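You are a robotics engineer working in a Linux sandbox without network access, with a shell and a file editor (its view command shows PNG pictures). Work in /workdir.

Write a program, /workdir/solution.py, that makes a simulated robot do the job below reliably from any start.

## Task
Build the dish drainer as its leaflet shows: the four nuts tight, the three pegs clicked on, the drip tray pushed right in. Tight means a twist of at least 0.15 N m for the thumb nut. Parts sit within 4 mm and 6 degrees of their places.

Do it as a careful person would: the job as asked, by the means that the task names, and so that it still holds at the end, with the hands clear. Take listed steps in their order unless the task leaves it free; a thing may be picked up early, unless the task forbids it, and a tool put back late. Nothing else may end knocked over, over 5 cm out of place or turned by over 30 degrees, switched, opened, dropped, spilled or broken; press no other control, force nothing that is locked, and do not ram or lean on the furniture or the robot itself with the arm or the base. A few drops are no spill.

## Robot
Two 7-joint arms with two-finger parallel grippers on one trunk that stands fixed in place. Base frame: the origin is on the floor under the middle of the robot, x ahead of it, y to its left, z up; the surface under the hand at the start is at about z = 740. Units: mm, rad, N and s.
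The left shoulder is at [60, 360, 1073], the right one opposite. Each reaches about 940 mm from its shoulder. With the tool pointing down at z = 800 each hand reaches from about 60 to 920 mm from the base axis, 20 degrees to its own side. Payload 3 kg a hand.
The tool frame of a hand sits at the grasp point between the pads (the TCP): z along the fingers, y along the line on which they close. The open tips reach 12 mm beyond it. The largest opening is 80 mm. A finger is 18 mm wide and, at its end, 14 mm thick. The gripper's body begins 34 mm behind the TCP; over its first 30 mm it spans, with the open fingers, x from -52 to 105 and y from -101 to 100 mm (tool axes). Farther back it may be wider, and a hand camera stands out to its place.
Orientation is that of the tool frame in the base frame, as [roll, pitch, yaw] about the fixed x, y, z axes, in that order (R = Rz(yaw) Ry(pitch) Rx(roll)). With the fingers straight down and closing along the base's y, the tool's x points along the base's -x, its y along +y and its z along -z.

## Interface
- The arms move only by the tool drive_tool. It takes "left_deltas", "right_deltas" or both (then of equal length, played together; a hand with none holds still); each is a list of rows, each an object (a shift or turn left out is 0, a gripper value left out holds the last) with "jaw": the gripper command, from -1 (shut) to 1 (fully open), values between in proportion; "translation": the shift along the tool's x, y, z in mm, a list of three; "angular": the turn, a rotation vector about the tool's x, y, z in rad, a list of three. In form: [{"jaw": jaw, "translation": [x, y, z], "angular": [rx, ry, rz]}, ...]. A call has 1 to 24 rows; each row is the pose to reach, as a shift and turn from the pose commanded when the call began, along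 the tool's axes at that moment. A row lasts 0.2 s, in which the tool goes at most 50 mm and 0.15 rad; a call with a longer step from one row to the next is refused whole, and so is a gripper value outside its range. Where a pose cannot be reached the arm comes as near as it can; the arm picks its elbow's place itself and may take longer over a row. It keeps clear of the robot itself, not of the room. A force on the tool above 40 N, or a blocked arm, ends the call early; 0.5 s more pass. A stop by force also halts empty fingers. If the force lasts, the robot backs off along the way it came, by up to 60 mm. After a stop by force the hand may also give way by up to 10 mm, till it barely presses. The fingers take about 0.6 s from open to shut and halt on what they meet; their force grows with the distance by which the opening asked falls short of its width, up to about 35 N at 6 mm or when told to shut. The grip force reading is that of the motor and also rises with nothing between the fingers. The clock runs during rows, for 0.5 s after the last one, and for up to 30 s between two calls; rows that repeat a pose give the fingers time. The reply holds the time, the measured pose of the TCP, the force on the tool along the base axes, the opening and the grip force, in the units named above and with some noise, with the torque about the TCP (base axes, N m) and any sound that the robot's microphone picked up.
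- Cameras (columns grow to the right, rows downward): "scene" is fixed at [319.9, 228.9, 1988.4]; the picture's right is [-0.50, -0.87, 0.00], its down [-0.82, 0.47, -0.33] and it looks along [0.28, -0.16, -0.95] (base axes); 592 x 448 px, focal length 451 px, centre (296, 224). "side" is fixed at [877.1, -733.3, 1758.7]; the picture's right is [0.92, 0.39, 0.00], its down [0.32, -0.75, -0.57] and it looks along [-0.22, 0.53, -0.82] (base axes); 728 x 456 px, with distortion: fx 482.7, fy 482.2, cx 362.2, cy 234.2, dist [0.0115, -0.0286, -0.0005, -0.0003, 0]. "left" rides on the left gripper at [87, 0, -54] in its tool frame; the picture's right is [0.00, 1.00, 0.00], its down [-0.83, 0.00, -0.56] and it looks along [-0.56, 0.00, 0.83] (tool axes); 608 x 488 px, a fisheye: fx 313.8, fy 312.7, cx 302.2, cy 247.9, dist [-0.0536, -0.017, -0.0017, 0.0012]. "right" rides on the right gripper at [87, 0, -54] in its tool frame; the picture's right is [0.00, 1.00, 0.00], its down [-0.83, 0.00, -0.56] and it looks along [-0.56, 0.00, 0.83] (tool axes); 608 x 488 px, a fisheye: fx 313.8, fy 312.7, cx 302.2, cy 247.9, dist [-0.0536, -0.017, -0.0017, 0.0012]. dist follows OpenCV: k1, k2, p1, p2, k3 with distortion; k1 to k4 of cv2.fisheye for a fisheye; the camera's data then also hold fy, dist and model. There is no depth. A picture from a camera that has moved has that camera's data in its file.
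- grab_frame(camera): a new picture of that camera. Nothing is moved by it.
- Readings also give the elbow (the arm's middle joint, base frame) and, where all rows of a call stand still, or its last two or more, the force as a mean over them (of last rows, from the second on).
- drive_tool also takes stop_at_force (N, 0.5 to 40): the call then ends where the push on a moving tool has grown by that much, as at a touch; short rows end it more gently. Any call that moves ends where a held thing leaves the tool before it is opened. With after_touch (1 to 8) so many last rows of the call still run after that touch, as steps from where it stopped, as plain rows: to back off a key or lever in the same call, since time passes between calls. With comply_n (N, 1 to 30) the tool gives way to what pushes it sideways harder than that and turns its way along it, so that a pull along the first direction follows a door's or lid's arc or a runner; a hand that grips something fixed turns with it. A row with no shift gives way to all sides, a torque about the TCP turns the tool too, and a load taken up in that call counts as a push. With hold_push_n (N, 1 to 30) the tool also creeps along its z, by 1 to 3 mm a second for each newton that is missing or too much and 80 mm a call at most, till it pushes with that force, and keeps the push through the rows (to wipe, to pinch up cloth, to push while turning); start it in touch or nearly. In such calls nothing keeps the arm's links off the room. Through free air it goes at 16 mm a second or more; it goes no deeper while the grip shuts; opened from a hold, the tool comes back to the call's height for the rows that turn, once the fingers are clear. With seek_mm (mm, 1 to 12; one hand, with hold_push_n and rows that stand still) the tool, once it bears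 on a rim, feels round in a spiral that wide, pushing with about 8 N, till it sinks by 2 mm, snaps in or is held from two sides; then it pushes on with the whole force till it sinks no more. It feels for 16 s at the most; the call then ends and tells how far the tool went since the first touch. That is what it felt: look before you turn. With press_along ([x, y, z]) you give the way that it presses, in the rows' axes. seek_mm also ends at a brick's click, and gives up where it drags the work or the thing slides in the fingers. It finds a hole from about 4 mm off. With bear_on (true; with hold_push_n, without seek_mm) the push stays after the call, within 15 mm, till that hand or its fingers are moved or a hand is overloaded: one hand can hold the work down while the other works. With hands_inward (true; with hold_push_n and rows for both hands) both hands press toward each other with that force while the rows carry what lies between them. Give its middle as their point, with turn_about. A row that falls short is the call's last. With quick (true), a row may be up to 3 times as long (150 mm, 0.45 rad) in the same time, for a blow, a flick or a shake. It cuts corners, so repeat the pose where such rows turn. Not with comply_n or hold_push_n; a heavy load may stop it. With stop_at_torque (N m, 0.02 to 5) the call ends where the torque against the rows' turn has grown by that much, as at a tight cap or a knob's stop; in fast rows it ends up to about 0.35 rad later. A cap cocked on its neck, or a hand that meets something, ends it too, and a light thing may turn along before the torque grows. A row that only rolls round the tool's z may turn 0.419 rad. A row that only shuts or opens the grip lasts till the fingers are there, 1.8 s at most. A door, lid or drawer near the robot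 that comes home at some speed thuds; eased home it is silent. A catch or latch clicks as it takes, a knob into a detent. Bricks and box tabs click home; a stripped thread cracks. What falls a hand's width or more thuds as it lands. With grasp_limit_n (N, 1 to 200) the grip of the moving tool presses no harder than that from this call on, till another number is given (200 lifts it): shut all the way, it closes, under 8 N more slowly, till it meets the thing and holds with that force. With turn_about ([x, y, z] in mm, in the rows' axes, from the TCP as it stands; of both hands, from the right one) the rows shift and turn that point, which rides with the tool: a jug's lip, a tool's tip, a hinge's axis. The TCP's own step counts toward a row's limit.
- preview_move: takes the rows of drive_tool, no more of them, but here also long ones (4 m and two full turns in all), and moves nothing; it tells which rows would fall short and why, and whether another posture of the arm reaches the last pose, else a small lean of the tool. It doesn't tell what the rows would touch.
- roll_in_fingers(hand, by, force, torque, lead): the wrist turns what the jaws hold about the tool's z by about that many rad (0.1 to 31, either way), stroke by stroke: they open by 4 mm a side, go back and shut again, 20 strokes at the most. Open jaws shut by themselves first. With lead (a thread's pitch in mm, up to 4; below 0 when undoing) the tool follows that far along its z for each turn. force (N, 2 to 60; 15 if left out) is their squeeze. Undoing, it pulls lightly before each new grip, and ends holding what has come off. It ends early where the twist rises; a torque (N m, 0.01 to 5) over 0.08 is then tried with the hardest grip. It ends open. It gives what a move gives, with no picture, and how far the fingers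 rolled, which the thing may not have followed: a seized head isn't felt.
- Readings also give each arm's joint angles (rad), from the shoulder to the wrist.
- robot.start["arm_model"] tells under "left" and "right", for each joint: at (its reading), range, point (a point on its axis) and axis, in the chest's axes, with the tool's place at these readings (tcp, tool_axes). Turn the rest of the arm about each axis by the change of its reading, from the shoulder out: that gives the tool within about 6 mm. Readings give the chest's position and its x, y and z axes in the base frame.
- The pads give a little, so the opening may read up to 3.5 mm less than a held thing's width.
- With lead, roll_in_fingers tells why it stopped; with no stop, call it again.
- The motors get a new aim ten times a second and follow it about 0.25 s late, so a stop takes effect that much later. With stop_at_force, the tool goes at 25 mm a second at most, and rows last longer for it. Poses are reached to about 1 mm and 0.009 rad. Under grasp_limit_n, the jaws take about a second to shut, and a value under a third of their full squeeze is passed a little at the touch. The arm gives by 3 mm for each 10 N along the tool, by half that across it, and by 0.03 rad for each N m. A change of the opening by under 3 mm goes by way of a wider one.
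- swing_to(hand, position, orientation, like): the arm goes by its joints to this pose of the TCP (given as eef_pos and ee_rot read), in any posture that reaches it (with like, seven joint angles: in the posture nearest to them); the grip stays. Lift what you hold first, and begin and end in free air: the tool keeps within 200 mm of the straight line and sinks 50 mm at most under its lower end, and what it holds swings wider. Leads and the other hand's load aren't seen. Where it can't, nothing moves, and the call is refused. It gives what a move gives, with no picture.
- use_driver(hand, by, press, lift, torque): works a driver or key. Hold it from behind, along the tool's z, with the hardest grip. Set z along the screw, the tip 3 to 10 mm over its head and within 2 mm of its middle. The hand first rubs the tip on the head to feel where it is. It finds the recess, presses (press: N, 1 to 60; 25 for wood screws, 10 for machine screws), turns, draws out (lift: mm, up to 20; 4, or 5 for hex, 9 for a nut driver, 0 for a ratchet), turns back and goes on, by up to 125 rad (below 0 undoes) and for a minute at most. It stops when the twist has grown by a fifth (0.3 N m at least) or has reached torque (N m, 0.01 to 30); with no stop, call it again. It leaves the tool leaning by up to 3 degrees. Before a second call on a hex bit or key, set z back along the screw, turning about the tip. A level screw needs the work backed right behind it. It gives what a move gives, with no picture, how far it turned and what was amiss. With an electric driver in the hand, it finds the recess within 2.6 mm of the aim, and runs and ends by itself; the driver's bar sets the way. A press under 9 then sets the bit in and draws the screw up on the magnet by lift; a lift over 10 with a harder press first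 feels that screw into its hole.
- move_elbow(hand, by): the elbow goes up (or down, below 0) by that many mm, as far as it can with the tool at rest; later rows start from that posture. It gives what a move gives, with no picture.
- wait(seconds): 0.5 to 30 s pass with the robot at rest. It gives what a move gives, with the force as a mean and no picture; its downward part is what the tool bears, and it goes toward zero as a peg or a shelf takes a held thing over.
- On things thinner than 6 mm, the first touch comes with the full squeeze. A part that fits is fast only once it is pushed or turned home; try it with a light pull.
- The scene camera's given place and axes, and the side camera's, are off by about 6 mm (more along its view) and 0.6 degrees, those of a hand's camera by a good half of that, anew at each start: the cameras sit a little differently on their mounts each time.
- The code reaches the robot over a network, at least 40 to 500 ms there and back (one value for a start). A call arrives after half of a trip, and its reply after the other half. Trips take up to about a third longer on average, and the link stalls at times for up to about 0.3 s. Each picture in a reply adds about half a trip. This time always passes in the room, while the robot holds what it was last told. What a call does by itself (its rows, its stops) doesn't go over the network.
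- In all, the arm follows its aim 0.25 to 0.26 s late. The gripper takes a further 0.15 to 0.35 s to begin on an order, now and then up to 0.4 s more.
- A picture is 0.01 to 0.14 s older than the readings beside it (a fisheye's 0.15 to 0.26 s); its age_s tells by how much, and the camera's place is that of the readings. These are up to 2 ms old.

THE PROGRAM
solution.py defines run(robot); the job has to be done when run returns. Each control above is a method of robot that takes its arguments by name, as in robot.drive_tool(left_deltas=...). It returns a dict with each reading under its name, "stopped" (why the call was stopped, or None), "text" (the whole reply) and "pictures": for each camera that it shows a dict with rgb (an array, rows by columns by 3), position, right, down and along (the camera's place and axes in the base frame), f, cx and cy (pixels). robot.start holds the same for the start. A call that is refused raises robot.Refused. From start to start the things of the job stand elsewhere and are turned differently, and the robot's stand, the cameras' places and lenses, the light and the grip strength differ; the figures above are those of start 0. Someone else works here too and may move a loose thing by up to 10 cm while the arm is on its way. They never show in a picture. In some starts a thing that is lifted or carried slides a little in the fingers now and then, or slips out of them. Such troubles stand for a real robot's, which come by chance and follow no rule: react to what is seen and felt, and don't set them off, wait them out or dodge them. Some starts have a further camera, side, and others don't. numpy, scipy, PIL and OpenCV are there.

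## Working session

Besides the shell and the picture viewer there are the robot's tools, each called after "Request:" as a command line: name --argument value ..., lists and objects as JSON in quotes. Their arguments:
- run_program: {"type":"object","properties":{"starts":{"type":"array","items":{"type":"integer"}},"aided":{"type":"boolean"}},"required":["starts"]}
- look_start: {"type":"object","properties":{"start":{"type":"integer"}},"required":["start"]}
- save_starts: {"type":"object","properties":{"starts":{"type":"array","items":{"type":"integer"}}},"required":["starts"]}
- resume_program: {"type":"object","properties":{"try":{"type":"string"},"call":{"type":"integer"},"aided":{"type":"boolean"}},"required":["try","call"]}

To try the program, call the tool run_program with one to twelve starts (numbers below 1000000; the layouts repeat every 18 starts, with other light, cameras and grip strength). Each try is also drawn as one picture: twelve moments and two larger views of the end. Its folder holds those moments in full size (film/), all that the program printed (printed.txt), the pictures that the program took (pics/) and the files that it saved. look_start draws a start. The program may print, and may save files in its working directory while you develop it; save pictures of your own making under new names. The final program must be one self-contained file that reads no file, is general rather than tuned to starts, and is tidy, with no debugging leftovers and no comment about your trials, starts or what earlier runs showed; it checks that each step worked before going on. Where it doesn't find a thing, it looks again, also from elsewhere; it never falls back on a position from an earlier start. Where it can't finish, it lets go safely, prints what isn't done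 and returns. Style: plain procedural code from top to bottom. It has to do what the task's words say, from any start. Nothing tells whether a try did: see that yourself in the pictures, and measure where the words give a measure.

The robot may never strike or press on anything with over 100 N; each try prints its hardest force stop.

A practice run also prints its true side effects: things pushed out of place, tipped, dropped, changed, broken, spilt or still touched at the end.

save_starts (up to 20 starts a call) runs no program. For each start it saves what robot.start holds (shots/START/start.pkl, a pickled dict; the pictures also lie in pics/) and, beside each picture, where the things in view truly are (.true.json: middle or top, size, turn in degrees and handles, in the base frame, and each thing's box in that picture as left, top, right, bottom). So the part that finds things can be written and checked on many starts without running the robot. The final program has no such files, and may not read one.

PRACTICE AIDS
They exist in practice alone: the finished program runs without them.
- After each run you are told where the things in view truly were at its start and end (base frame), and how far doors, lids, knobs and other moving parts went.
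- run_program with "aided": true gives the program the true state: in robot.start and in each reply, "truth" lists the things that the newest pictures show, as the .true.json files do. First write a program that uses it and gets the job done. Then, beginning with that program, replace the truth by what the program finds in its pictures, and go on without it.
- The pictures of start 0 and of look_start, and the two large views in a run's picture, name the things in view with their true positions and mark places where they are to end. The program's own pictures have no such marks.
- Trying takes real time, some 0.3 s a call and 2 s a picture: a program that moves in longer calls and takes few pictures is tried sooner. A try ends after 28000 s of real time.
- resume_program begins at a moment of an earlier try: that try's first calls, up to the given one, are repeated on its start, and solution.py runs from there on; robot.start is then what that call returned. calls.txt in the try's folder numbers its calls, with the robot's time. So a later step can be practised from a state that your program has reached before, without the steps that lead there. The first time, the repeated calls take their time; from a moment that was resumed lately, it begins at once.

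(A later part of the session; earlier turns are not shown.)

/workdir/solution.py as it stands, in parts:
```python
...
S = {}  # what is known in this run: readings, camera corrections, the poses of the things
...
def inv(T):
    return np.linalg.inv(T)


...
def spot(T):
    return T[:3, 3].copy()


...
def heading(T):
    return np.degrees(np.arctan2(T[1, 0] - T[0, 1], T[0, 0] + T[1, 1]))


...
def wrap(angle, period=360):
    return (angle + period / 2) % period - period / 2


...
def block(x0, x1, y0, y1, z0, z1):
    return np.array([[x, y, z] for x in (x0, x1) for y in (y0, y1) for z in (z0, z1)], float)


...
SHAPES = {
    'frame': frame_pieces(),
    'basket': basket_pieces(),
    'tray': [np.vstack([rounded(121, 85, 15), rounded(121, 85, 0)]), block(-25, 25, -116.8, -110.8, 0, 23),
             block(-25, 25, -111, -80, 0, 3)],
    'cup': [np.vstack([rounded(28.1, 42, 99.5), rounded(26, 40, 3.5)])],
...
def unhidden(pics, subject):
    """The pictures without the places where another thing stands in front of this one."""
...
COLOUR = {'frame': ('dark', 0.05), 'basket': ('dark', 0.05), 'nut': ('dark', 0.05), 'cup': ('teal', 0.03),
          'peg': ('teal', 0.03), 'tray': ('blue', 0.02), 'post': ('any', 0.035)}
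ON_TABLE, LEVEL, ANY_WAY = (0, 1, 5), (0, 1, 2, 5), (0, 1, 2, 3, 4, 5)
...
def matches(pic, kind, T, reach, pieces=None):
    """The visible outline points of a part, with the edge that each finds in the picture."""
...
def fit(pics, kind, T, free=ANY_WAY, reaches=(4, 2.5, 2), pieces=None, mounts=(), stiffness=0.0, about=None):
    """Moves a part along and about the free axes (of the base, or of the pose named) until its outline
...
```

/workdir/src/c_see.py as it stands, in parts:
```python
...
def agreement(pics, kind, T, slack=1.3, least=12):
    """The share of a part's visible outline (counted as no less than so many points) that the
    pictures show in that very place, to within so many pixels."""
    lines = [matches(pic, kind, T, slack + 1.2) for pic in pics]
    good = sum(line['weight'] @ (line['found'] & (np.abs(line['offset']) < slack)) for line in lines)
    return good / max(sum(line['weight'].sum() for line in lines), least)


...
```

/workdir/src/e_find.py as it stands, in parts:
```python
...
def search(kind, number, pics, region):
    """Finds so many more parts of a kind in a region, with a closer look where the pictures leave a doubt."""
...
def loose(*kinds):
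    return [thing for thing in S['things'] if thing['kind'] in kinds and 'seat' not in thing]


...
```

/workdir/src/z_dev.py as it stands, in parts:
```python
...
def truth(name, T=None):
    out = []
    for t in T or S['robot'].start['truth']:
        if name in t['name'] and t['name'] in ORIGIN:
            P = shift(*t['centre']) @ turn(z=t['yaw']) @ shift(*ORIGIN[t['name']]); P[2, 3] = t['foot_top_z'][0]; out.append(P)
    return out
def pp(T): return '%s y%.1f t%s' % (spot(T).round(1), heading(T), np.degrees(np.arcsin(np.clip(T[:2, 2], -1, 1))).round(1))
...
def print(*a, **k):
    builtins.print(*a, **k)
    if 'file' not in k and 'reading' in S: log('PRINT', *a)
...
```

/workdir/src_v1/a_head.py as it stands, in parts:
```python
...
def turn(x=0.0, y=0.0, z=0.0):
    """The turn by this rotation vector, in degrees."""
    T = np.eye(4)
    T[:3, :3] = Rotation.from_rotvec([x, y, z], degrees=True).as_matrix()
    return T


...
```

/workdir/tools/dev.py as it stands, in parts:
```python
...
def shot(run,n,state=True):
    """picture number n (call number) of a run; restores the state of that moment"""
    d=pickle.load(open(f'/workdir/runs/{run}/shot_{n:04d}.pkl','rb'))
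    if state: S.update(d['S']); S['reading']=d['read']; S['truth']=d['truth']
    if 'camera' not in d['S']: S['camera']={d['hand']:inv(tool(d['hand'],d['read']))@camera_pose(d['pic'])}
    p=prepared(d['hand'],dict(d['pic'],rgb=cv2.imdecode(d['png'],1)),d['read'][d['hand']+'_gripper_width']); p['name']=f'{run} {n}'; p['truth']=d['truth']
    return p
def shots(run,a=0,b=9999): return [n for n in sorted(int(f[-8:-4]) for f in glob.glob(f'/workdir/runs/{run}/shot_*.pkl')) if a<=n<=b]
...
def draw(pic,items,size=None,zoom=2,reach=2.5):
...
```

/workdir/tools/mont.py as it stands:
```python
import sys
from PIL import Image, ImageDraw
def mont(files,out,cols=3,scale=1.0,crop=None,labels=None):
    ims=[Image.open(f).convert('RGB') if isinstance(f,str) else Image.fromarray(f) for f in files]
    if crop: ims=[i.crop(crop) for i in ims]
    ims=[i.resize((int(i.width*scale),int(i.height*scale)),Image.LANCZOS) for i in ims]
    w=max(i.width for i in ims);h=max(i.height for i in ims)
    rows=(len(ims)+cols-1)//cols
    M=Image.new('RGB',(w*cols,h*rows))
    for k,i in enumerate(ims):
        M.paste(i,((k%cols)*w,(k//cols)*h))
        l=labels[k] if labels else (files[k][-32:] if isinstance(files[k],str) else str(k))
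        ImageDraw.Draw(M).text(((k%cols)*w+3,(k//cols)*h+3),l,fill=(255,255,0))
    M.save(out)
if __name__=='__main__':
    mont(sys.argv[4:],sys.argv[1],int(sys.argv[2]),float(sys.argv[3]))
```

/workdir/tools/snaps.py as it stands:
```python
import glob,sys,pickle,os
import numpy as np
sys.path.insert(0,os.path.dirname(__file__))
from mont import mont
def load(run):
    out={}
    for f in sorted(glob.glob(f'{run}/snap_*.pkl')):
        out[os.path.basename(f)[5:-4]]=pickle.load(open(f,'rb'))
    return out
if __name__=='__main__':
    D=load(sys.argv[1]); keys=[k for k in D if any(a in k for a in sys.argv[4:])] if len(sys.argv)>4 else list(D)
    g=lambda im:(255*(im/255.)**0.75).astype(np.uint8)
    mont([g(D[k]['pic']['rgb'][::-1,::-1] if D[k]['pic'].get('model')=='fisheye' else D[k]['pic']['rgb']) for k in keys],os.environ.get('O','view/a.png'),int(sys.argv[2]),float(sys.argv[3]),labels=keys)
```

View /workdir/view/lay0.png

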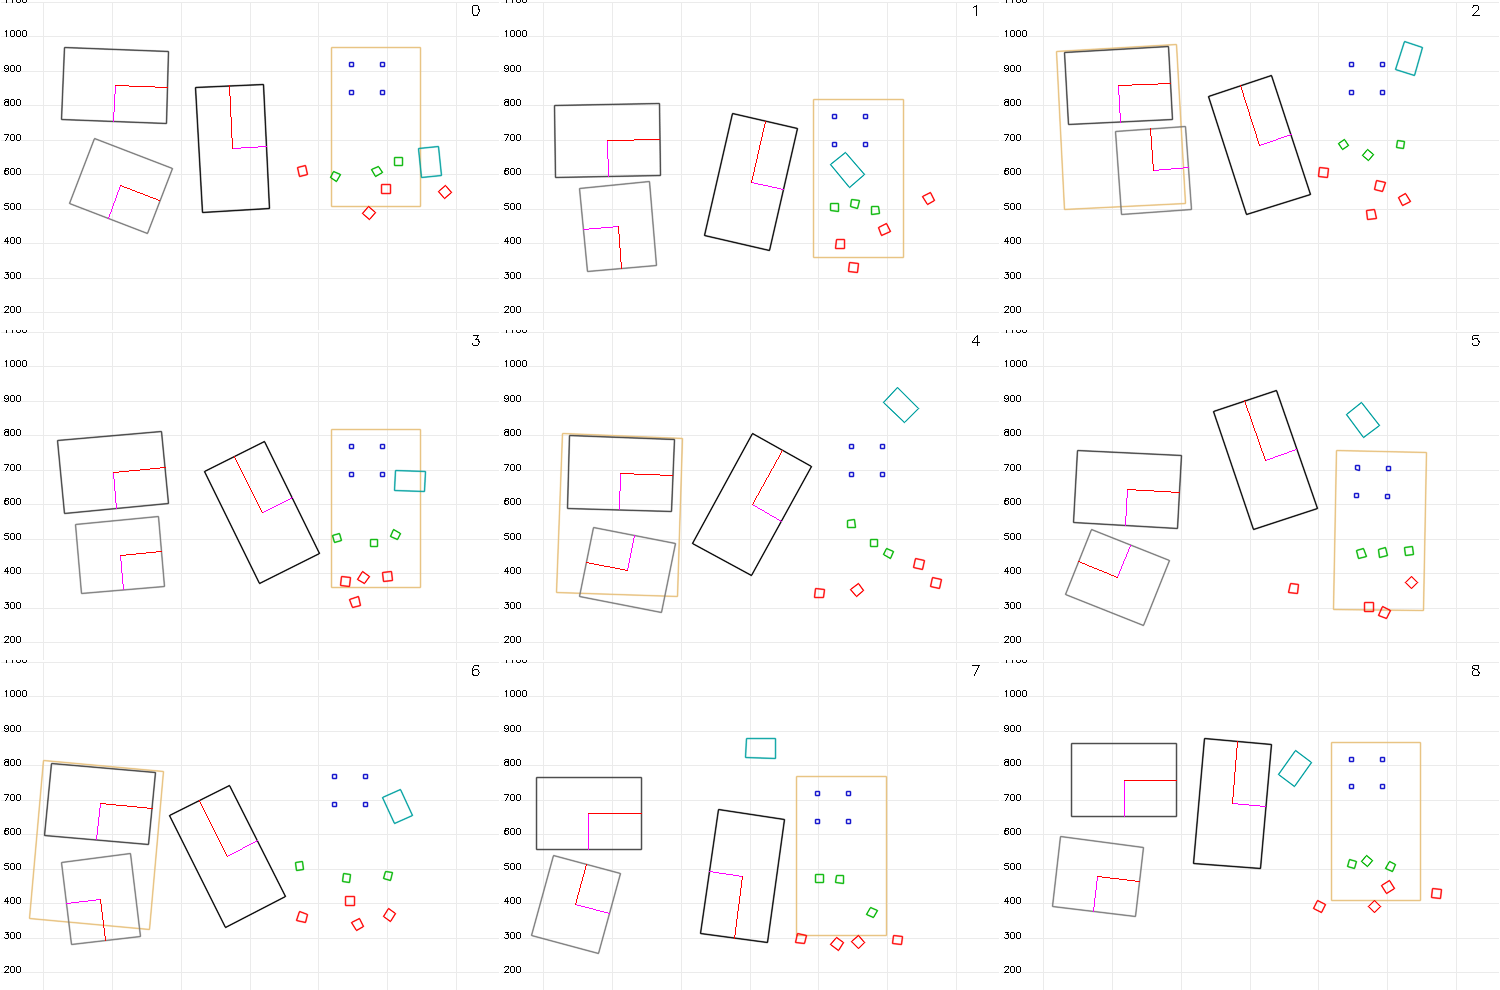

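```bash
cd /workdir && cat tools/dev.py; sed -n 10,45p runs/026_start3/dev.log | cut -c1-200; sed -n 12,27p runs/026_start12/dev.log | cut -c1-200; sed -n 10,34p runs/026_start6/dev.log | cut -c1-200;  sed -n 88,96p runs/026_start6/dev.log | cut -c1-200
```

```text
import sys,pickle,types,time,glob,os
sys.path.insert(0,'/workdir'); sys.path.insert(0,'/workdir/tools')
from solution import *
import solution
from builtins import print
from snaps import load
from mont import mont
START0=pickle.load(open('/workdir/shots/0/start.pkl','rb'))
S.update(mount={L:np.zeros(6),R:np.zeros(6)},calibrated=True,clouds={},table=740.0,things=[],load=None,hand=R,robot=types.SimpleNamespace(start=START0),reading=START0)
def pics_of(run,*names):
    D=load(run); out=[]
    for k,d in D.items():
        if not names or any(n in k for n in names):
            if 'mount' in d: S['mount']=dict(d['mount'])
            h=d['pic']['hand']; S['camera']={h:inv(tool(h,d['read']))@camera_pose(d['pic'])}; p=prepared(h,d['pic'],d['read'][h+'_gripper_width']); p['name']=k; out.append(p)
    return out
REL={}
def shot(run,n,state=True):
    """picture number n (call number) of a run; restores the state of that moment"""
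    d=pickle.load(open(f'/workdir/runs/{run}/shot_{n:04d}.pkl','rb'))
    if state: S.update(d['S']); S['reading']=d['read']; S['truth']=d['truth']
    if 'camera' not in d['S']: S['camera']={d['hand']:inv(tool(d['hand'],d['read']))@camera_pose(d['pic'])}
    p=prepared(d['hand'],dict(d['pic'],rgb=cv2.imdecode(d['png'],1)),d['read'][d['hand']+'_gripper_width']); p['name']=f'{run} {n}'; p['truth']=d['truth']
    return p
def shots(run,a=0,b=9999): return [n for n in sorted(int(f[-8:-4]) for f in glob.glob(f'/workdir/runs/{run}/shot_*.pkl')) if a<=n<=b]
def restore(run,n):
    k=max(int(f[-8:-4]) for f in glob.glob(f'/workdir/runs/{run}/state_*.pkl') if int(f[-8:-4])<=n)
    S.update(pickle.load(open(f'/workdir/runs/{run}/state_{k:04d}.pkl','rb')))
def draw(pic,items,size=None,zoom=2,reach=2.5):
    im=cv2.resize((255*(pic['rgb']/255.)**0.75).astype(np.uint8),None,fx=zoom,fy=zoom,interpolation=cv2.INTER_CUBIC); allp=[]
    for kind,T in items:
        if kind=='holder': continue
        m=matches(pic,kind,T,reach)
        for px,o,f in zip(m['pixel'],m['offset'],m['found']):
            c=(0,255,0) if f and abs(o)<1.3 else (255,0,0)
            x,y=np.round((px+.5)*zoom-.5).astype(int); im[max(y,0):y+1+(zoom>2),max(x,0):x+1+(zoom>2)]=c
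        allp.append(m['pixel'])
    if size:
        P=np.vstack(allp+[np.zeros((0,2))]); c=(P.min(0)+P.max(0))/2*zoom if len(P) else np.array([300,240])*zoom
        x=int(np.clip(c[0]-size/2,0,im.shape[1]-size)); y=int(np.clip(c[1]-size/2,0,im.shape[0]-size)); im=im[y:y+size,x:x+size]
    return np.ascontiguousarray(im[::-1,::-1])
STARTS=(0,1,2,4,5,7,9,10,11,13,15,16)
def true_of(run):
    T=pickle.load(open(run+'/truth.pkl','rb'))
    return [{'kind':KIND[n],'pose':P} for n in KIND for P in truth(n,T)]
def calibrated(s,*names):
    S['calibrated']=True
    run=f'runs/020_start{s}'; pics=pics_of(run,*names); S['mount']=dict(pickle.load(open('tools/mounts.pkl','rb'))[s][0])
    return pics,true_of(run)
  96.5 #40  site [570.    0.  739.8] y-72.0 t[0. 0.] []
 121.8 #44  located frame [552.8 -47.5 739.7] y26.4 t[-0.  -0.1] 0.97 ERR [ 0.4  0.1 -0.3] y0 tilt 0
 131.6 #49  closed right frame cost 0.3 pitch 12 w 3.7 path 0
 135.2 #51  regard [-0.1 -1.8  0.2] r[-5.1 -0.   0. ] 0.97 ERR [ 0.1 -0.1 -0.2] y0 tilt 5
 159.7 #60  located frame [570.6  -0.1 739.7] y-72.0 t[ 0.1 -0. ] 0.96 ERR [ 0.4 -0.2 -0.3] y-0 tilt 0
 159.7 #60  == fit_tray
 172.4 #65  located tray [470.  378.6 748.4] y-85.1 t[-0.3  0. ] 0.92 ERR [-0.   0.3  0.3] y-0 tilt 0
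 184.5 #70  closed left tray cost 0.3 pitch 0 w 2.7 path 0
 187.3 #72  regard [-1.7 -0.1 -1.2] r[-1.7  0.4  0.1] 0.95 ERR [ 1.4  0.6 -0.1] y-0 tilt 1
 204.4 #80  lowered [0.2 0.5 1.2] y-0.2 t[0. 0.] [0.5 0.8 1.3] True
 215.6 #86  located tray [380.7 -60.4 739. ] y108.0 t[-0.5  0.3] 0.71 ERR [31.9 11.6 -0.9] y-180 tilt 0
 215.6 #86  drainer [0.2 1.1 0. ] y-0.0 t[0. 0.] 2
 215.6 #86  PRINT Setback: the tray does not lie before the frame.
 215.6 #86  RECOVER
 223.3 #91  located tray [380.8 -60.6 738.9] y-72.0 t[-0.4  0.3] 0.72 ERR [ 1.5  1.5 -1.2] y-0 tilt 0
 236.3 #99  closed left tray cost 0.4 pitch 0 w 2.4 path 0
 239.2 #101  regard [-0.7  0.  -5.2] r[-2.2 -0.6 -0.4] 0.93 ERR [1.9 1.2 0.9] y0 tilt 1
 245.7 #105  lowered [-0.5 -0.4  3.8] y0.0 t[ 0.1 -0.3] [-1.1  0.6 -0.1] True
 256.8 #111  located tray [380.6 -60.6 739. ] y107.5 t[-0.7  0.1] 0.69 ERR [31.7 11.2 -0.8] y179 tilt 0
 256.8 #111  drainer [-0.  -0.2  0. ] y0.0 t[0. 0.] 2
 256.8 #111  PRINT Setback: the tray does not lie before the frame.
 256.8 #111  RECOVER
 264.6 #116  located tray [380.7 -60.6 738.4] y107.3 t[-0.4  0.4] 0.74 ERR [31.9 11.2 -1.5] y179 tilt 0
 285.5 #127  closed left tray cost 1.4 pitch 18 w 2.5 path 0
 288.3 #129  regard [-3.1 -0.1 -1.6] r[-0.8  7.5  0. ] 0.58 ERR [31.1 10.5 -0.2] y179 tilt 2
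 304.2 #133  lowered [-0.6 -0.9 12.1] y-0.1 t[-0.   1.1] [-0.3 -0.7 -0.7] True
 315.8 #139  located tray [381.5 -59.5 740. ] y108.3 t[-0.5  0.2] 0.79 ERR [0.6 1.6 0.1] y0 tilt 0
 315.8 #139  drainer [ 0.  -0.2 -0. ] y0.0 t[0. 0.] 2
 315.8 #139  PRINT Setback: the tray does not lie before the frame.
 315.8 #139  RECOVER
 325.6 #144  located tray [381.5 -59.5 739.6] y108.3 t[-0.6  0.1] 0.80 ERR [ 0.6  1.5 -0.2] y0 tilt 0
 346.3 #153  closed left tray cost 1.8 pitch 18 w 2.8 path 0
 349.1 #155  regard [-4.4  0.2  7.5] r[-0.4 -6.2 -0. ] 0.63 ERR [ 0.2  0.9 -1.6] y-1 tilt 11
 379.3 #159  lowered [-0.6 -0.6 -2.9] y0.4 t[-0.4  0.1] [-0.16  0.17 -0.53] False
 391.0 #165  located tray [381.1 -60.  739.3] y-71.6 t[-0.7  0. ] 0.75 ERR [ 0.8  2.  -0.9] y0 tilt 0
 391.0 #165  drainer [0.1 0.  0. ] y0.0 t[0. 0.] 2
 125.0 #48  closed right frame cost 0.3 pitch 12 w 4.3 path 0
 128.6 #50  regard [-1.1  2.4  0.8] r[13.   0.1 -0. ] 0.90 ERR [ 0.1 -0.2  0.5] y0 tilt 13
 153.5 #59  located frame [567.7 -41.6 740.1] y-90.7 t[0.  0.1] 0.97 ERR [ 0.4 -0.1  0.1] y0 tilt 0
 153.5 #59  == fit_tray
 170.3 #66  located tray [399.5 348.  749.5] y-92.1 t[0.2 0.1] 0.97 ERR [0.5 0.6 1.6] y-0 tilt 0
 177.6 #68  PRINT Setback: the tray is no longer where it was seen.
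 177.6 #68  RECOVER
 192.9 #75  FIND AGAIN tray
 208.1 #82  found tray ['[447.3 401.9 748. ] y-91.8 t[-0.1  0. ]']
 217.8 #86  located tray [447.5 402.4 749.2] y-91.7 t[-0.3  0.2] 0.94 ERR [0.4 0.9 1.1] y0 tilt 0
 237.2 #95  closed left tray cost 1.2 pitch 18 w 3.0 path 0
 240.1 #97  regard [-1.3  1.7 -3.7] r[6.  9.6 1.1] 0.93 ERR [1.7 0.8 3.3] y-1 tilt 13
 254.4 #102  lowered [-0.1 -0.   7.4] y0.2 t[ 0.2 -0.3] [0.4 0.7 1.7] True
 265.8 #108  located tray [368.3 -37.9 740.7] y-90.6 t[0.6 0.1] 0.88 ERR [0.4 0.3 0.9] y0 tilt 0
 265.8 #108  drainer [0.3 0.9 0. ] y-0.0 t[0. 0.] 2
 282.0 #114  closed right tray cost 0.2 pitch 0 w 2.7 path 0
 126.9 #46  site [570.  56. 740.] y-90.0 t[0. 0.] ['peg']
 126.9 #46  set aside peg
 159.3 #50    located peg [ 509.4 -143.3  740. ] y0.0 t[0. 0.] 0.99 ERR [ 0.4 -0.3 -0. ] y-7 tilt 0
 173.8 #56    closed right peg cost 0.0 pitch 0 w 12.2 path 0
 176.7 #58    regard [ 0.1 -0.1  0. ] r[-0.3  0.1  0. ] 0.95 ERR [-0.2  0.2 -0.2] y-7 tilt 0
 190.5 #65    lowered [-0.2  0.8 -0. ] y0.1 t[ 0.  -0.1] [0.  0.1 0.5] True
 202.5 #71  located frame [512.3  52.7 740.3] y26.7 t[0.1 0.1] 0.98 ERR [-0.2  0.5  0.2] y-0 tilt 0
 215.3 #78  closed right frame cost 0.2 pitch 12 w 3.5 path 0
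 219.0 #80  regard [-0.  -0.8  4.3] r[-4.3  0.4 -0.1] 0.87 ERR [-0.5 -0.4  0.3] y-0 tilt 4
 246.3 #89  located frame [572.7  56.9 740.1] y-90.2 t[-0.  0.] 0.99 ERR [-0.4 -0.6  0.1] y-0 tilt 0
 246.3 #89  == fit_tray
 263.3 #96  located tray [414.6 417.4 747.7] y-172.9 t[0.2 0. ] 0.72 ERR [-0.3  0.2 -0.3] y0 tilt 0
 282.4 #105  closed left tray cost 1.8 pitch 0 w 2.8 path 0
 285.4 #107  regard [-0.1 -0.3 -0.1] r[ 0.1 -0.1 -0.1] 0.52 ERR [-1.8  0.   1.1] y0 tilt 1
 301.5 #113  lowered [ 0.1 -0.2  0.2] y0.1 t[-0.2 -0.2] [-0.2  0.6  0.8] True
 313.5 #119  FIND AGAIN tray
 328.7 #127  found tray ['[371.5  57.6 740.8] y-89.9 t[ 0.9 -0. ]']
 339.7 #131  located tray [372.6  57.8 739.5] y-89.9 t[0.6 0.1] 0.70 ERR [-0.2 -0.2 -0.4] y0 tilt 0
 339.7 #131  drainer [-0.3 -0.   0. ] y-0.0 t[0. 0.] 2
 352.4 #137  closed left tray cost 0.0 pitch 0 w 2.5 path 0
 395.1 #152  pushed True right [-0.  1.  0.] y0.0 t[0. 0.]
 405.9 #156  drainer [0.  0.2 0. ] y-0.0 t[0. 0.] 2
 405.9 #156  on seat tray [-0.9  1.1  0. ] y-0.3 t[0. 0.] ERR [-0.   0.2 -0. ] y-1 tilt 0
 405.9 #156  == mount cup
 430.0 #162  located cup [ 681.8 -427.7  747.2] y114.2 t[0.1 0.4] 0.87 ERR [-0.1 -0.3 -0.8] y0 tilt 0
 797.2 #320  drainer [1.1 0.1 0. ] y0.2 t[0. 0.] 2
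 797.2 #320  on seat basket [ 0.   0.1 -0.4] y-0.0 t[0. 0.] ERR [-1.   0.1 -1. ] y0 tilt 0
 797.2 #320  == fit_nut
 815.8 #326  located nut [ 339.3 -313.   740. ] y0.0 t[0. 0.] 0.95 ERR [-0.7  0.   0.4] y2 tilt 0
 853.0 #333  PRINT Setback: the fingers met something on their way to the nut.
 853.0 #333  RECOVER
 879.0 #342  located nut [ 339.4 -313.2  740. ] y0.0 t[0. 0.] 0.98 ERR [-0.6 -0.2  0.4] y2 tilt 0
 911.5 #351  closed left nut cost 3.9 pitch 0 w 24.8 path 0
 914.4 #353  regard [ 0.3 -0.2  0.4] r[0.  0.1 0. ] 0.90 ERR [-0.2  0.1 -1.2] y2 tilt 0
```

```bash
cd /workdir; cat tools/fake.py
```

```text
"""kinematic dry run of the planner"""
from dev import *
import solution as sol
class Fake:
    class Refused(Exception): pass
    def __init__(s):
        s.start=dict(START0); s.r={k:v for k,v in START0.items() if k!='pictures'}; s.T={h:tool(h,START0) for h in SIDE}; s.total=0; s.narrow=0
    def drive_tool(s,**k):
        h=L if 'left_deltas' in k else R; rows=k[h+'_deltas']; r=s.r=dict(s.r); assert 1<=len(rows)<=24
        pt,pa=np.zeros(3),np.zeros(3)
        for row in rows:
            t,a=np.array(row.get('translation',[0,0,0])),np.array(row.get('angular',[0,0,0]))
            d=(Rotation.from_rotvec(pa).inv()*Rotation.from_rotvec(a)).magnitude()
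            assert np.linalg.norm(t-pt)<=50 and d<=(0.419 if not a[:2].any() else 0.15),(t-pt,d)
            pt,pa=t,a
            if 'jaw' in row: r[h+'_gripper_width']=max((row['jaw']+1)*40,s.narrow if row['jaw']==-1 else 0)
        s.T[h]=s.T[h]@placed(turn(*np.degrees(a)),t); q,play=postures(h,[s.T[h]])
        if play[0]<0.0: print('   PLAY',h,pp(s.T[h]),play,q)
        r[h+'_eef_pos']=spot(s.T[h]).tolist(); r[h+'_ee_rot']=Rotation.from_matrix(s.T[h][:3,:3]).as_euler('xyz').tolist(); r[h+'_joint angles']=q[0].tolist()
        r[h+'_elbow']=forward(h,q)[1][0,3].tolist(); r['time_s']+=len(rows)*0.2+0.9; r['stopped']=None; r['text']='heard: snap' if k.get('stop_at_force')==13 else ''
        if k.get('stop_at_force')==3: r['stopped']='force on the tool changed'
        r[h+'_moment']=[0,0,0.3]
        if 'stop_at_torque' in k:
            s.total+=a[2]
            if s.total>38: s.total=0; r['stopped']='torque grew'
        return r
def dry(st):
    pics,things=calibrated(st,'survey','calib'); rob=Fake()
    S.update(robot=rob,reading=rob.r,things=things,frame=things[0],load=None,hand=L,floor=740,aim={h:tool(h,START0) for h in SIDE},calls=0)
    map_table(pics)
    S['things']+=[{'kind':'holder','pose':t['pose']} for t in loose('post')]
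    for t in loose('nut','peg'): t['pose']=shift(*spot(t['pose']))
    for k,T in pickle.load(open('tools/fine.pkl','rb'))[st]: things[k]['pose']=T
    sol.survey=lambda:None
    sol.persist(place_frame); fast=os.environ.get('ONLY')
    sol.place_frame=lambda:None
    build()
LYING={'nut':40,'peg':100}
sol.picture=lambda h:{'tool':tool(h)}; sol.unhidden=lambda p,t:p; sol.agreement=lambda *a,**k:1.0; sol.fit=lambda pics,kind,T,*a,**k:T
sol.pose_near=lambda pics,kind,T,*a:(T,1.0)
sol.views=lambda *a,**k:[None]
_c=sol.close_on
def co(t,way): S['robot'].narrow=way['style']['narrow']; _c(t,way)
sol.close_on=co
_l=sol.lower
def lo(goal,entry,limit=4): _l(goal,entry-4,limit)
os.chdir('/workdir')
sol.persist=lambda step,*a: (log('==',step.__name__,*a),step(*a))[1] if not S.get('retry') else None
def persist(step,*a):
    log('==',step.__name__,*a)
    for k in range(3):
        try: return step(*a)
        except Trouble as e: print('SETBACK',e); sol.recover()
    raise Trouble
sol.persist=persist
_s=sol.seen_on_seat
def ss(t):
    if t['kind']!='tray': t['pose']=base_of(t['kind'])['pose']@SEATS[t['kind']][t['seat']]@shift(z=5*(t['kind']=='nut' and 'tight' not in t))
    return _s(t)
sol.seen_on_seat=ss
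if __name__=='__main__':
    for st in map(int,sys.argv[1:]):
        t0=time.time(); print('######',st)
        try: dry(st)
        except Trouble: print('FAILED',st)
        print('###### cpu',time.time()-t0,'sim',S['reading']['time_s'])
```

```bash
cd /workdir && cat tools/mont.py; cat > /tmp/v1.py <<'EOF'
from dev import *
ims=[]
for run,a,b in (('026_start3',81,86),('026_start3',106,111),('026_start1',89,91),('026_start6',113,119)):
    for n in shots(run,a,b):
        p=shot(run,n); T=truth('drip tray',p['truth'])
        if not T: continue
        t=loose('tray')[0]
        print(run,n,pp(T[0]),pp(t['pose']),agreement([p],'tray',T[0]),agreement([p],'tray',T[0]@turn(z=180)),agreement([p],'tray',t['pose'],3.5))
        ims.append(draw(p,[('tray',t['pose'])],zoom=1))
print(len(ims))
rows=[np.hstack((ims+[ims[0]*0]*3)[k:k+3]) for k in range(0,len(ims),3)]
cv2.imwrite('view/a.png',np.vstack(rows)[...,::-1])
EOF
cd tools && cp /tmp/v1.py _t.py && cd .. && python tools/_t.py
```

```text
import sys
from PIL import Image, ImageDraw
def mont(files,out,cols=3,scale=1.0,crop=None,labels=None):
    ims=[Image.open(f).convert('RGB') if isinstance(f,str) else Image.fromarray(f) for f in files]
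    if crop: ims=[i.crop(crop) for i in ims]
    ims=[i.resize((int(i.width*scale),int(i.height*scale)),Image.LANCZOS) for i in ims]
    w=max(i.width for i in ims);h=max(i.height for i in ims)
    rows=(len(ims)+cols-1)//cols
    M=Image.new('RGB',(w*cols,h*rows))
    for k,i in enumerate(ims):
        M.paste(i,((k%cols)*w,(k//cols)*h))
        l=labels[k] if labels else (files[k][-32:] if isinstance(files[k],str) else str(k))
        ImageDraw.Draw(M).text(((k%cols)*w+3,(k//cols)*h+3),l,fill=(255,255,0))
    M.save(out)
if __name__=='__main__':
    mont(sys.argv[4:],sys.argv[1],int(sys.argv[2]),float(sys.argv[3]))
026_start3 84 [379.2 -62.1 740. ] y-72.0 t[0. 0.] [380.3 -61.8 739.8] y-72.0 t[0. 0.] 0.4867541984291263 0.4188773357589195 0.8321703868440014
026_start3 86 [379.2 -62.1 740. ] y-72.0 t[0. 0.] [380.3 -61.8 739.8] y-72.0 t[0. 0.] 0.42638667180714696 0.3838113085327396 0.902856044375607
026_start3 109 [379.2 -62.1 740. ] y-72.0 t[0. 0.] [381.4 -61.6 739.8] y-72.1 t[0. 0.] 0.4933758518988189 0.40965650620178184 0.8073928790032838
026_start3 111 [379.2 -62.1 740. ] y-72.0 t[0. 0.] [381.4 -61.6 739.8] y-72.1 t[0. 0.] 0.4549100416187849 0.3659968568948506 0.8745744362299013
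026_start1 91 [372.8 -17.2 740. ] y-80.0 t[0. 0.] [370.9 -16.2 740.1] y-80.3 t[0. 0.] 0.45472422069383545 0.437317042663987 0.583562570372275
026_start6 117 [373.  58. 740.] y-90.0 t[0. 0.] [372.7  57.5 740. ] y-90.2 t[0. 0.] 0.6323057020808893 0.5493574338535607 0.7320422312055106
026_start6 119 [373.  58. 740.] y-90.0 t[0. 0.] [372.7  57.5 740. ] y-90.2 t[0. 0.] 0.3172956328904531 0.28898407806234244 0.7195251111537868
7
```

View /workdir/view/a.png

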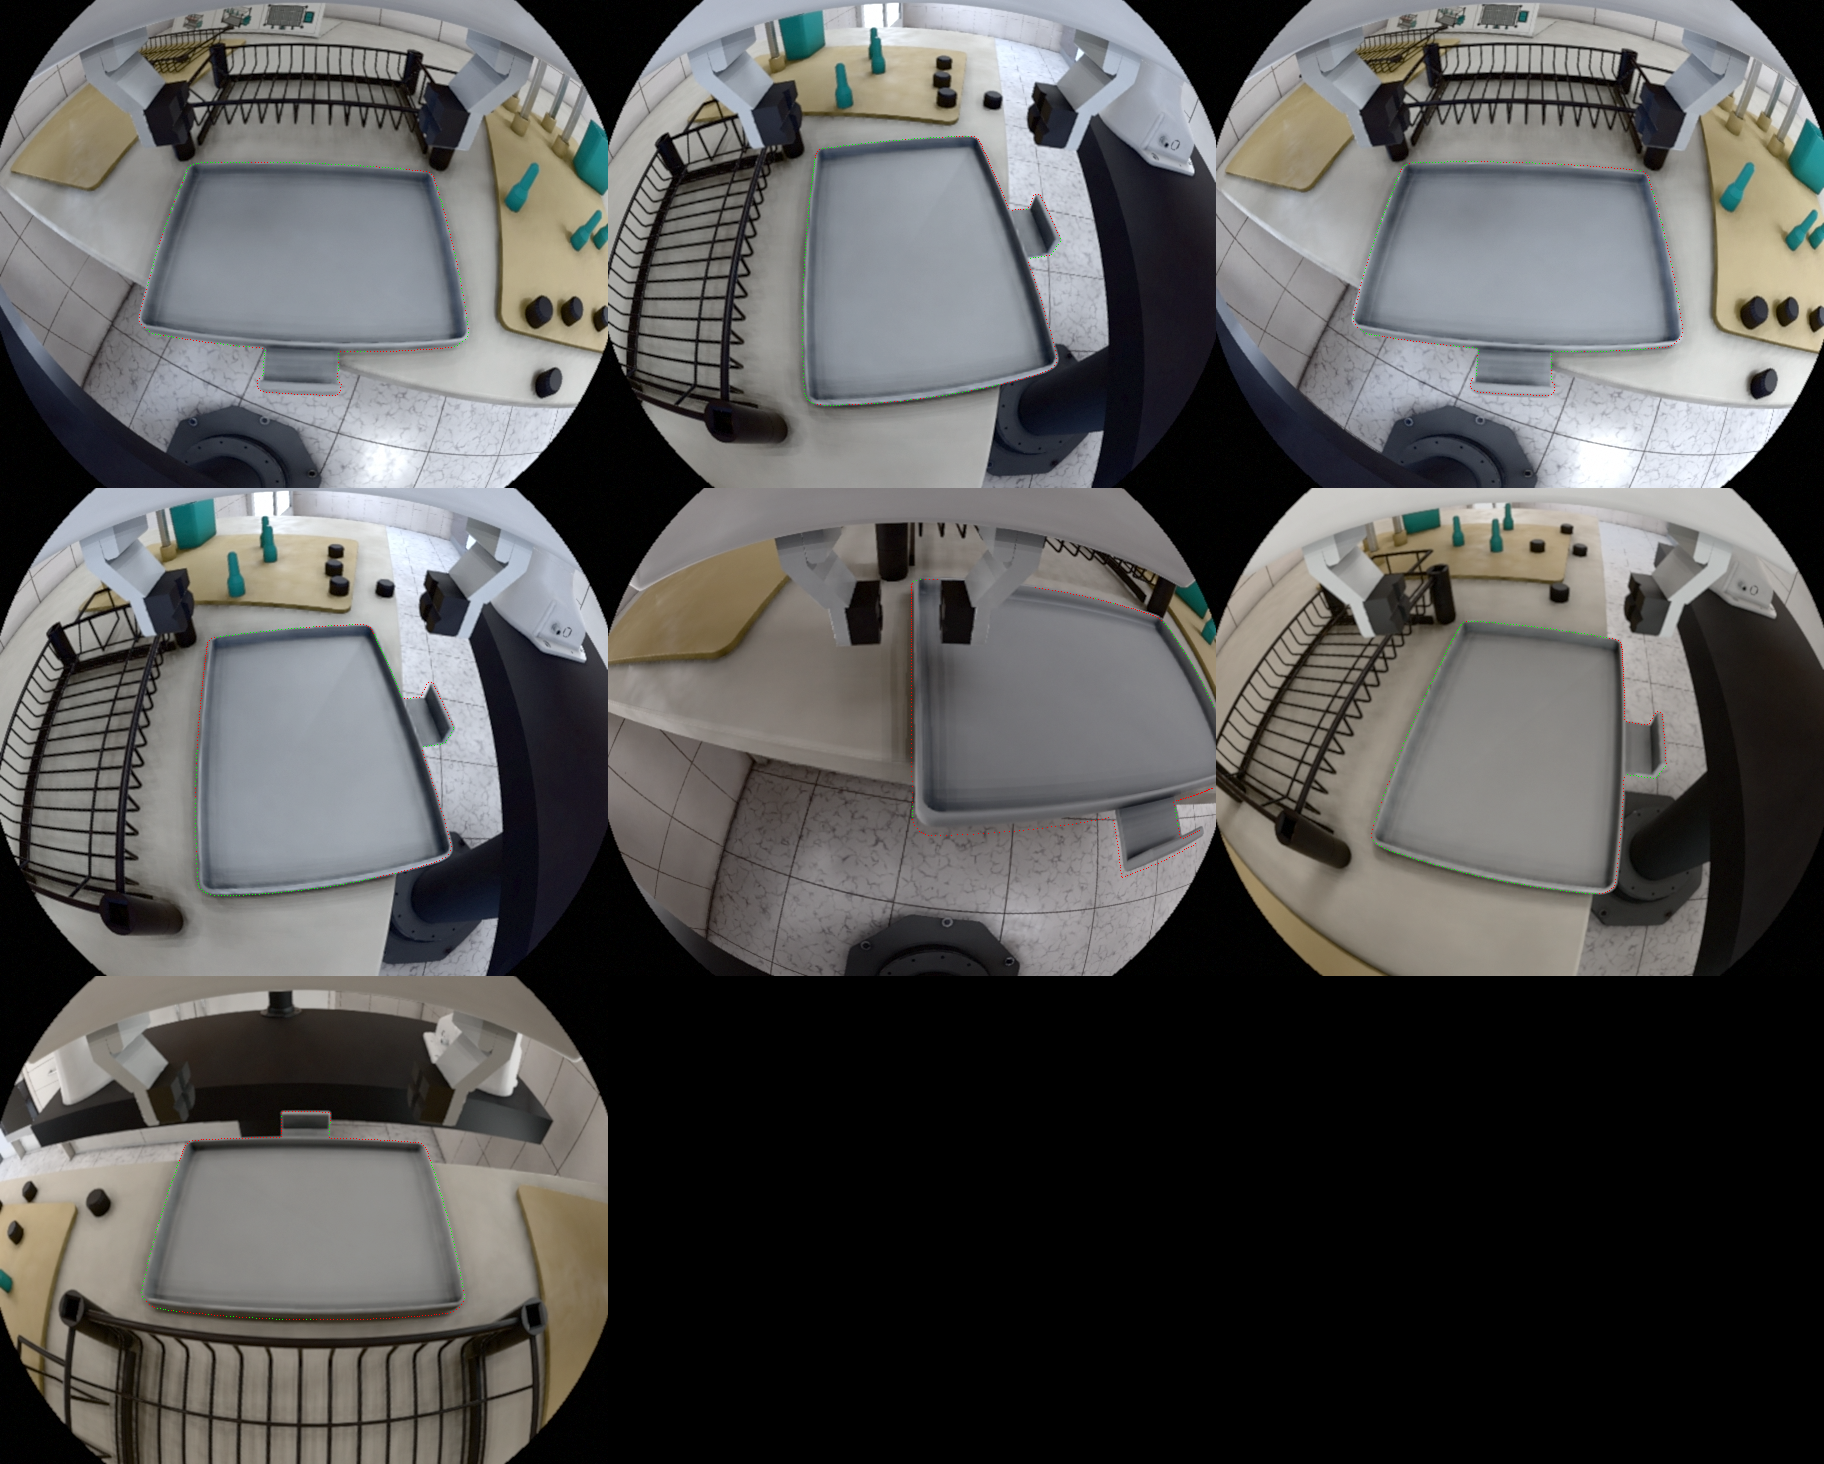

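```bash
cd /workdir && ls runs | tr '\n' ' '; cat > tools/_t.py <<'EOF'
from dev import *
import re
# collect tray locate pairs
cases=[]
for run in sorted(os.listdir('runs')):
    if not os.path.exists(f'runs/{run}/dev.log') and not glob.glob(f'runs/{run}/shot_*'): continue
    f=f'runs/{run}/dev.log' if os.path.exists(f'runs/{run}/dev.log') else f'runs/{run}/printed.txt'
    for l in open(f):
        if 'located tray' in l:
            n=int(re.search(r'#(\d+)',l).group(1)); ns=shots(run,0,n)[-2:]
            cases.append((run,ns))
print(cases)
pickle.dump(cases,open('/tmp/traycases.pkl','wb'))
ims=[]
for run,ns in cases[-14:]:
    for n in ns[-1:]:
        p=shot(run,n); T=truth('drip tray',p['truth'])[0]
p=shot('026_start3',84); T=truth('drip tray',p['truth'])[0]
a=draw(p,[('tray',T)],zoom=4)[600:1640,500:1950]
cv2.imwrite('view/a.png',a[...,::-1])
EOF
python tools/_t.py
```

```text
002_start15 003_start15 004_start10 005_start28 006_start12 007_start12 008_start12 009_start12 009_start14 010_start12 011_start12 012_start12 013_start12 014_start12 015_start12 016_start12 017_start12 018_start12 019_start12 020_start0 020_start1 020_start10 020_start11 020_start13 020_start15 020_start16 020_start2 020_start4 020_start5 020_start7 020_start9 021_start12 021_start3 022_start12 022_start3 023_start1 023_start12 023_start3 023_start8 024_start1 024_start12 024_start3 024_start6 025_start1 025_start12 025_start3 025_start6 026_start1 026_start12 026_start3 026_start6 [('022_start12', [76, 78]), ('022_start3', [63, 65]), ('022_start3', [72, 74]), ('022_start3', [96, 98]), ('023_start1', [74, 76]), ('023_start1', [179, 181]), ('023_start1', [216, 218]), ('023_start12', [65, 67]), ('023_start3', [71, 73]), ('023_start8', [76, 78]), ('026_start1', [68, 70]), ('026_start1', [86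, 88]), ('026_start1', [95, 97]), ('026_start12', [64, 66]), ('026_start12', [84, 86]), ('026_start12', [106, 108]), ('026_start3', [63, 65]), ('026_start3', [84, 86]), ('026_start3', [89, 91]), ('026_start3', [109, 111]), ('026_start3', [114, 116]), ('026_start3', [137, 139]), ('026_start3', [142, 144]), ('026_start3', [163, 165]), ('026_start6', [94, 96]), ('026_start6', [129, 131])]
```

View /workdir/view/a.png

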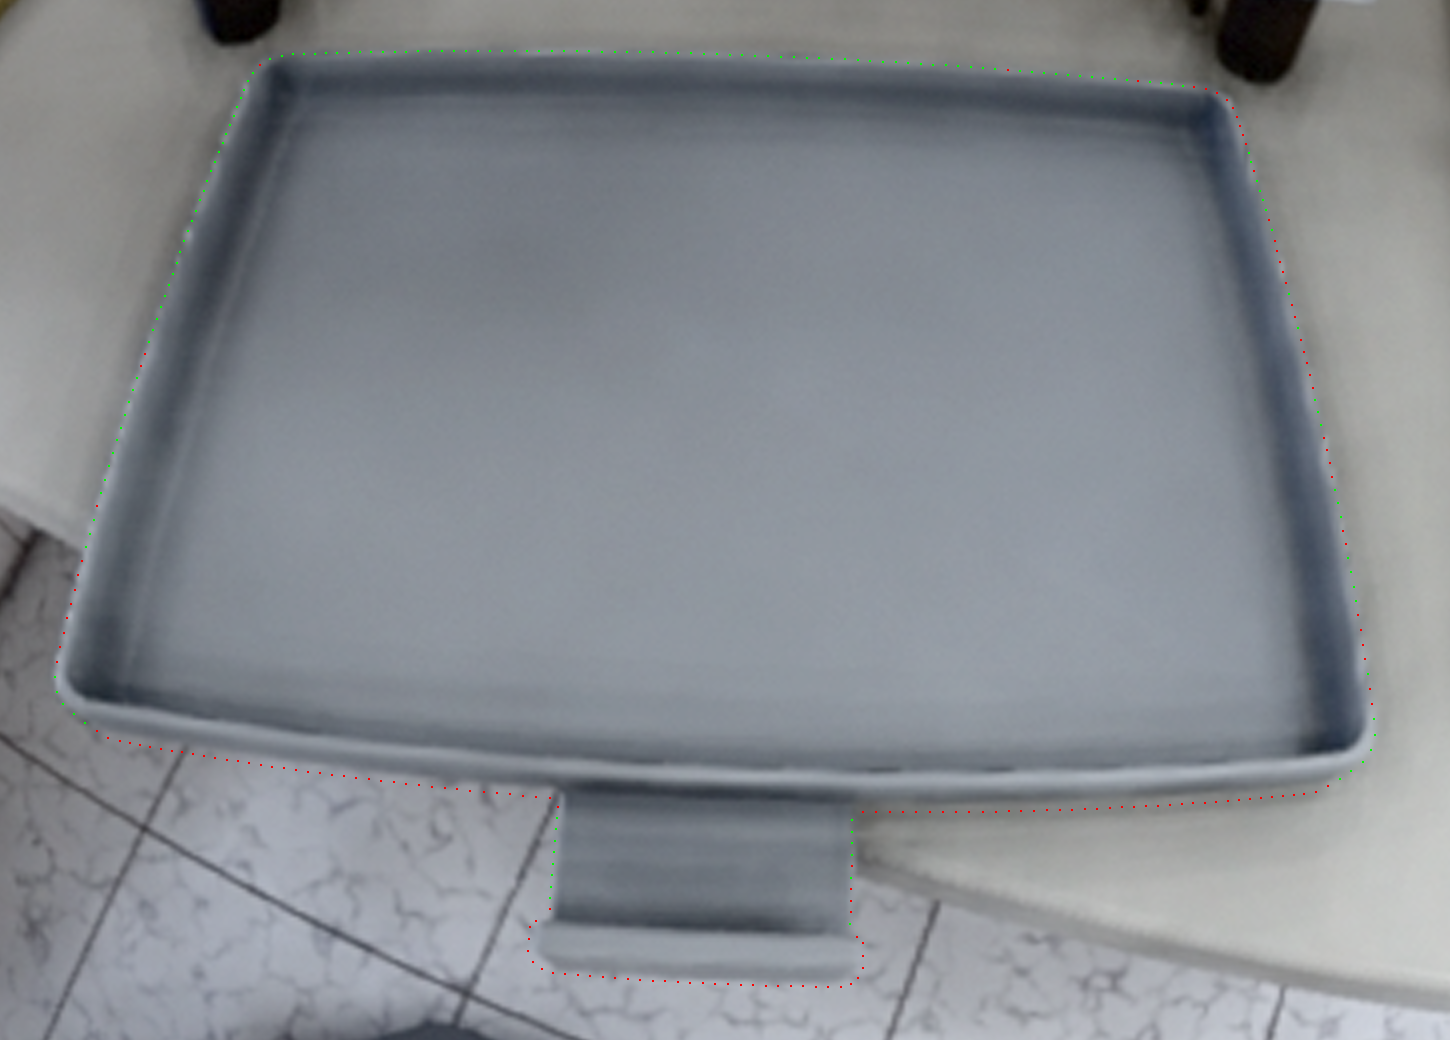

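```bash
cd /workdir && nproc && cat > tools/_t.py <<'EOF'
from dev import *
import solution as sol
cases=pickle.load(open('/tmp/traycases.pkl','rb'))
D=[]
for run,ns in cases:
    pics=[shot(run,n) for n in ns]
    T=truth('drip tray',pics[-1]['truth']); 
    if not T or [t for t in pics[-1]['truth'] if 'drip tray' in t['name']][0]['tilt']>0: continue
    t=[x for x in S['things'] if x['kind']=='tray'][0]; t['pose']=T[0]
    pics=unhidden(pics,t)
    for p in pics: p['mix']=np.dstack([p['blue']*2.5,p['any'].mean(2)*0.6])
    D.append((run,ns,pics,T[0],dict(S['mount'])))
D=[d for k,d in enumerate(D) if d[1][0] not in (109,114,137,142,179,216)]
print(len(D))
def shape(v):
    hx,hy,h,r,inset,zb,fx,fy0,fy1,fz,fr=v
    def rounded(hx,hy,z): return np.array([[sx*(hx-r+r*np.cos(a)),sy*(hy-r+r*np.sin(a)),z] for sx in (-1,1) for sy in (-1,1) for a in np.linspace(0,np.pi/2,5)])
    return [np.vstack([rounded(hx,hy,h),rounded(hx,hy,zb),rounded(hx-inset,hy-inset,0)]),
            np.vstack([block(-fx,fx,-fy0+fr,-fy1-fr,0,fz-fr),block(-fx+fr,fx-fr,-fy0,-fy1,0,fz-fr),block(-fx+fr,fx-fr,-fy0+fr,-fy1-fr,0,fz)]),block(-fx,fx,-111,-80,0,3)]
sol.COLOUR['tray']=('mix',0.03)
def score(v,poses):
    SHAPES['tray']=shape(v); tot=0;n=0
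    for (run,ns,pics,T0,m),T in zip(D,poses):
        S['mount']=m
        for p in pics:
            l=matches(p,'tray',T,2.5); tot+=(l['weight']*l['found']*np.exp(-l['offset']**2/1.0)).sum(); n+=l['weight'].sum()
    return tot/n
v=np.array([121,85,15,8,2,3,25,116.8,110.8,23,1.0])
poses=[d[3] for d in D]
for it in range(4):
    SHAPES['tray']=shape(v)
    for k,(run,ns,pics,T0,m) in enumerate(D):
        S['mount']=m; poses[k]=fit(pics,'tray',poses[k],ON_TABLE,(2.5,2))
    best=score(v,poses)
    for i in range(len(v)):
        for st in (1,0.4):
            for sg in (1,-1):
                while True:
                    w=v.copy(); w[i]+=sg*st
                    if w[i]<0: break
                    s=score(w,poses)
                    if s>best+2e-4: best,v=s,w
                    else: break
    print(it,best,v)
print(np.array([[*(spot(inv(d[3])@T))[:2],wrap(heading(T)-heading(d[3]))] for d,T in zip(D,poses)]).T.round(1))
EOF
OMP_NUM_THREADS=1 python tools/_t.py
```

```text
2
20
0 0.7143282636204221 [121.   85.   15.4   8.    2.    2.4  25.  116.8 112.2  24.    1. ]
1 0.7161687472259279 [121.   85.   15.4   8.    2.    2.4  25.  116.8 112.2  24.    1. ]
2 0.7167792798124477 [121.   85.   15.4   8.    2.    2.4  25.  116.8 112.2  24.    1. ]
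3 0.7161817521545139 [121.   85.   15.4   8.    2.    2.4  25.  116.8 112.2  24.    1. ]
[[-0.4 -0.3 -0.4 -0.8  0.7 -0.4 -0.1 -0.2  0.8 -0.9 -0.4 -0.2 -0.7 -0.6 -0.2 -1.1 -0.9 -1.5  0.5 -0.2]
 [ 0.3  0.3  0.5  0.5 -0.9  0.2  0.3  0.8 -0.9 -0.6 -0.   0.3  0.5  0.2  0.3  1.   1.   1.1 -0.5 -0.9]
 [-0.  -0.1 -0.1  0.2  0.2 -0.1 -0.1  0.1  0.3 -0.2 -0.6 -0.1  0.2  0.5 -0.1  0.2  0.2  0.5  0.2  0.2]]
```

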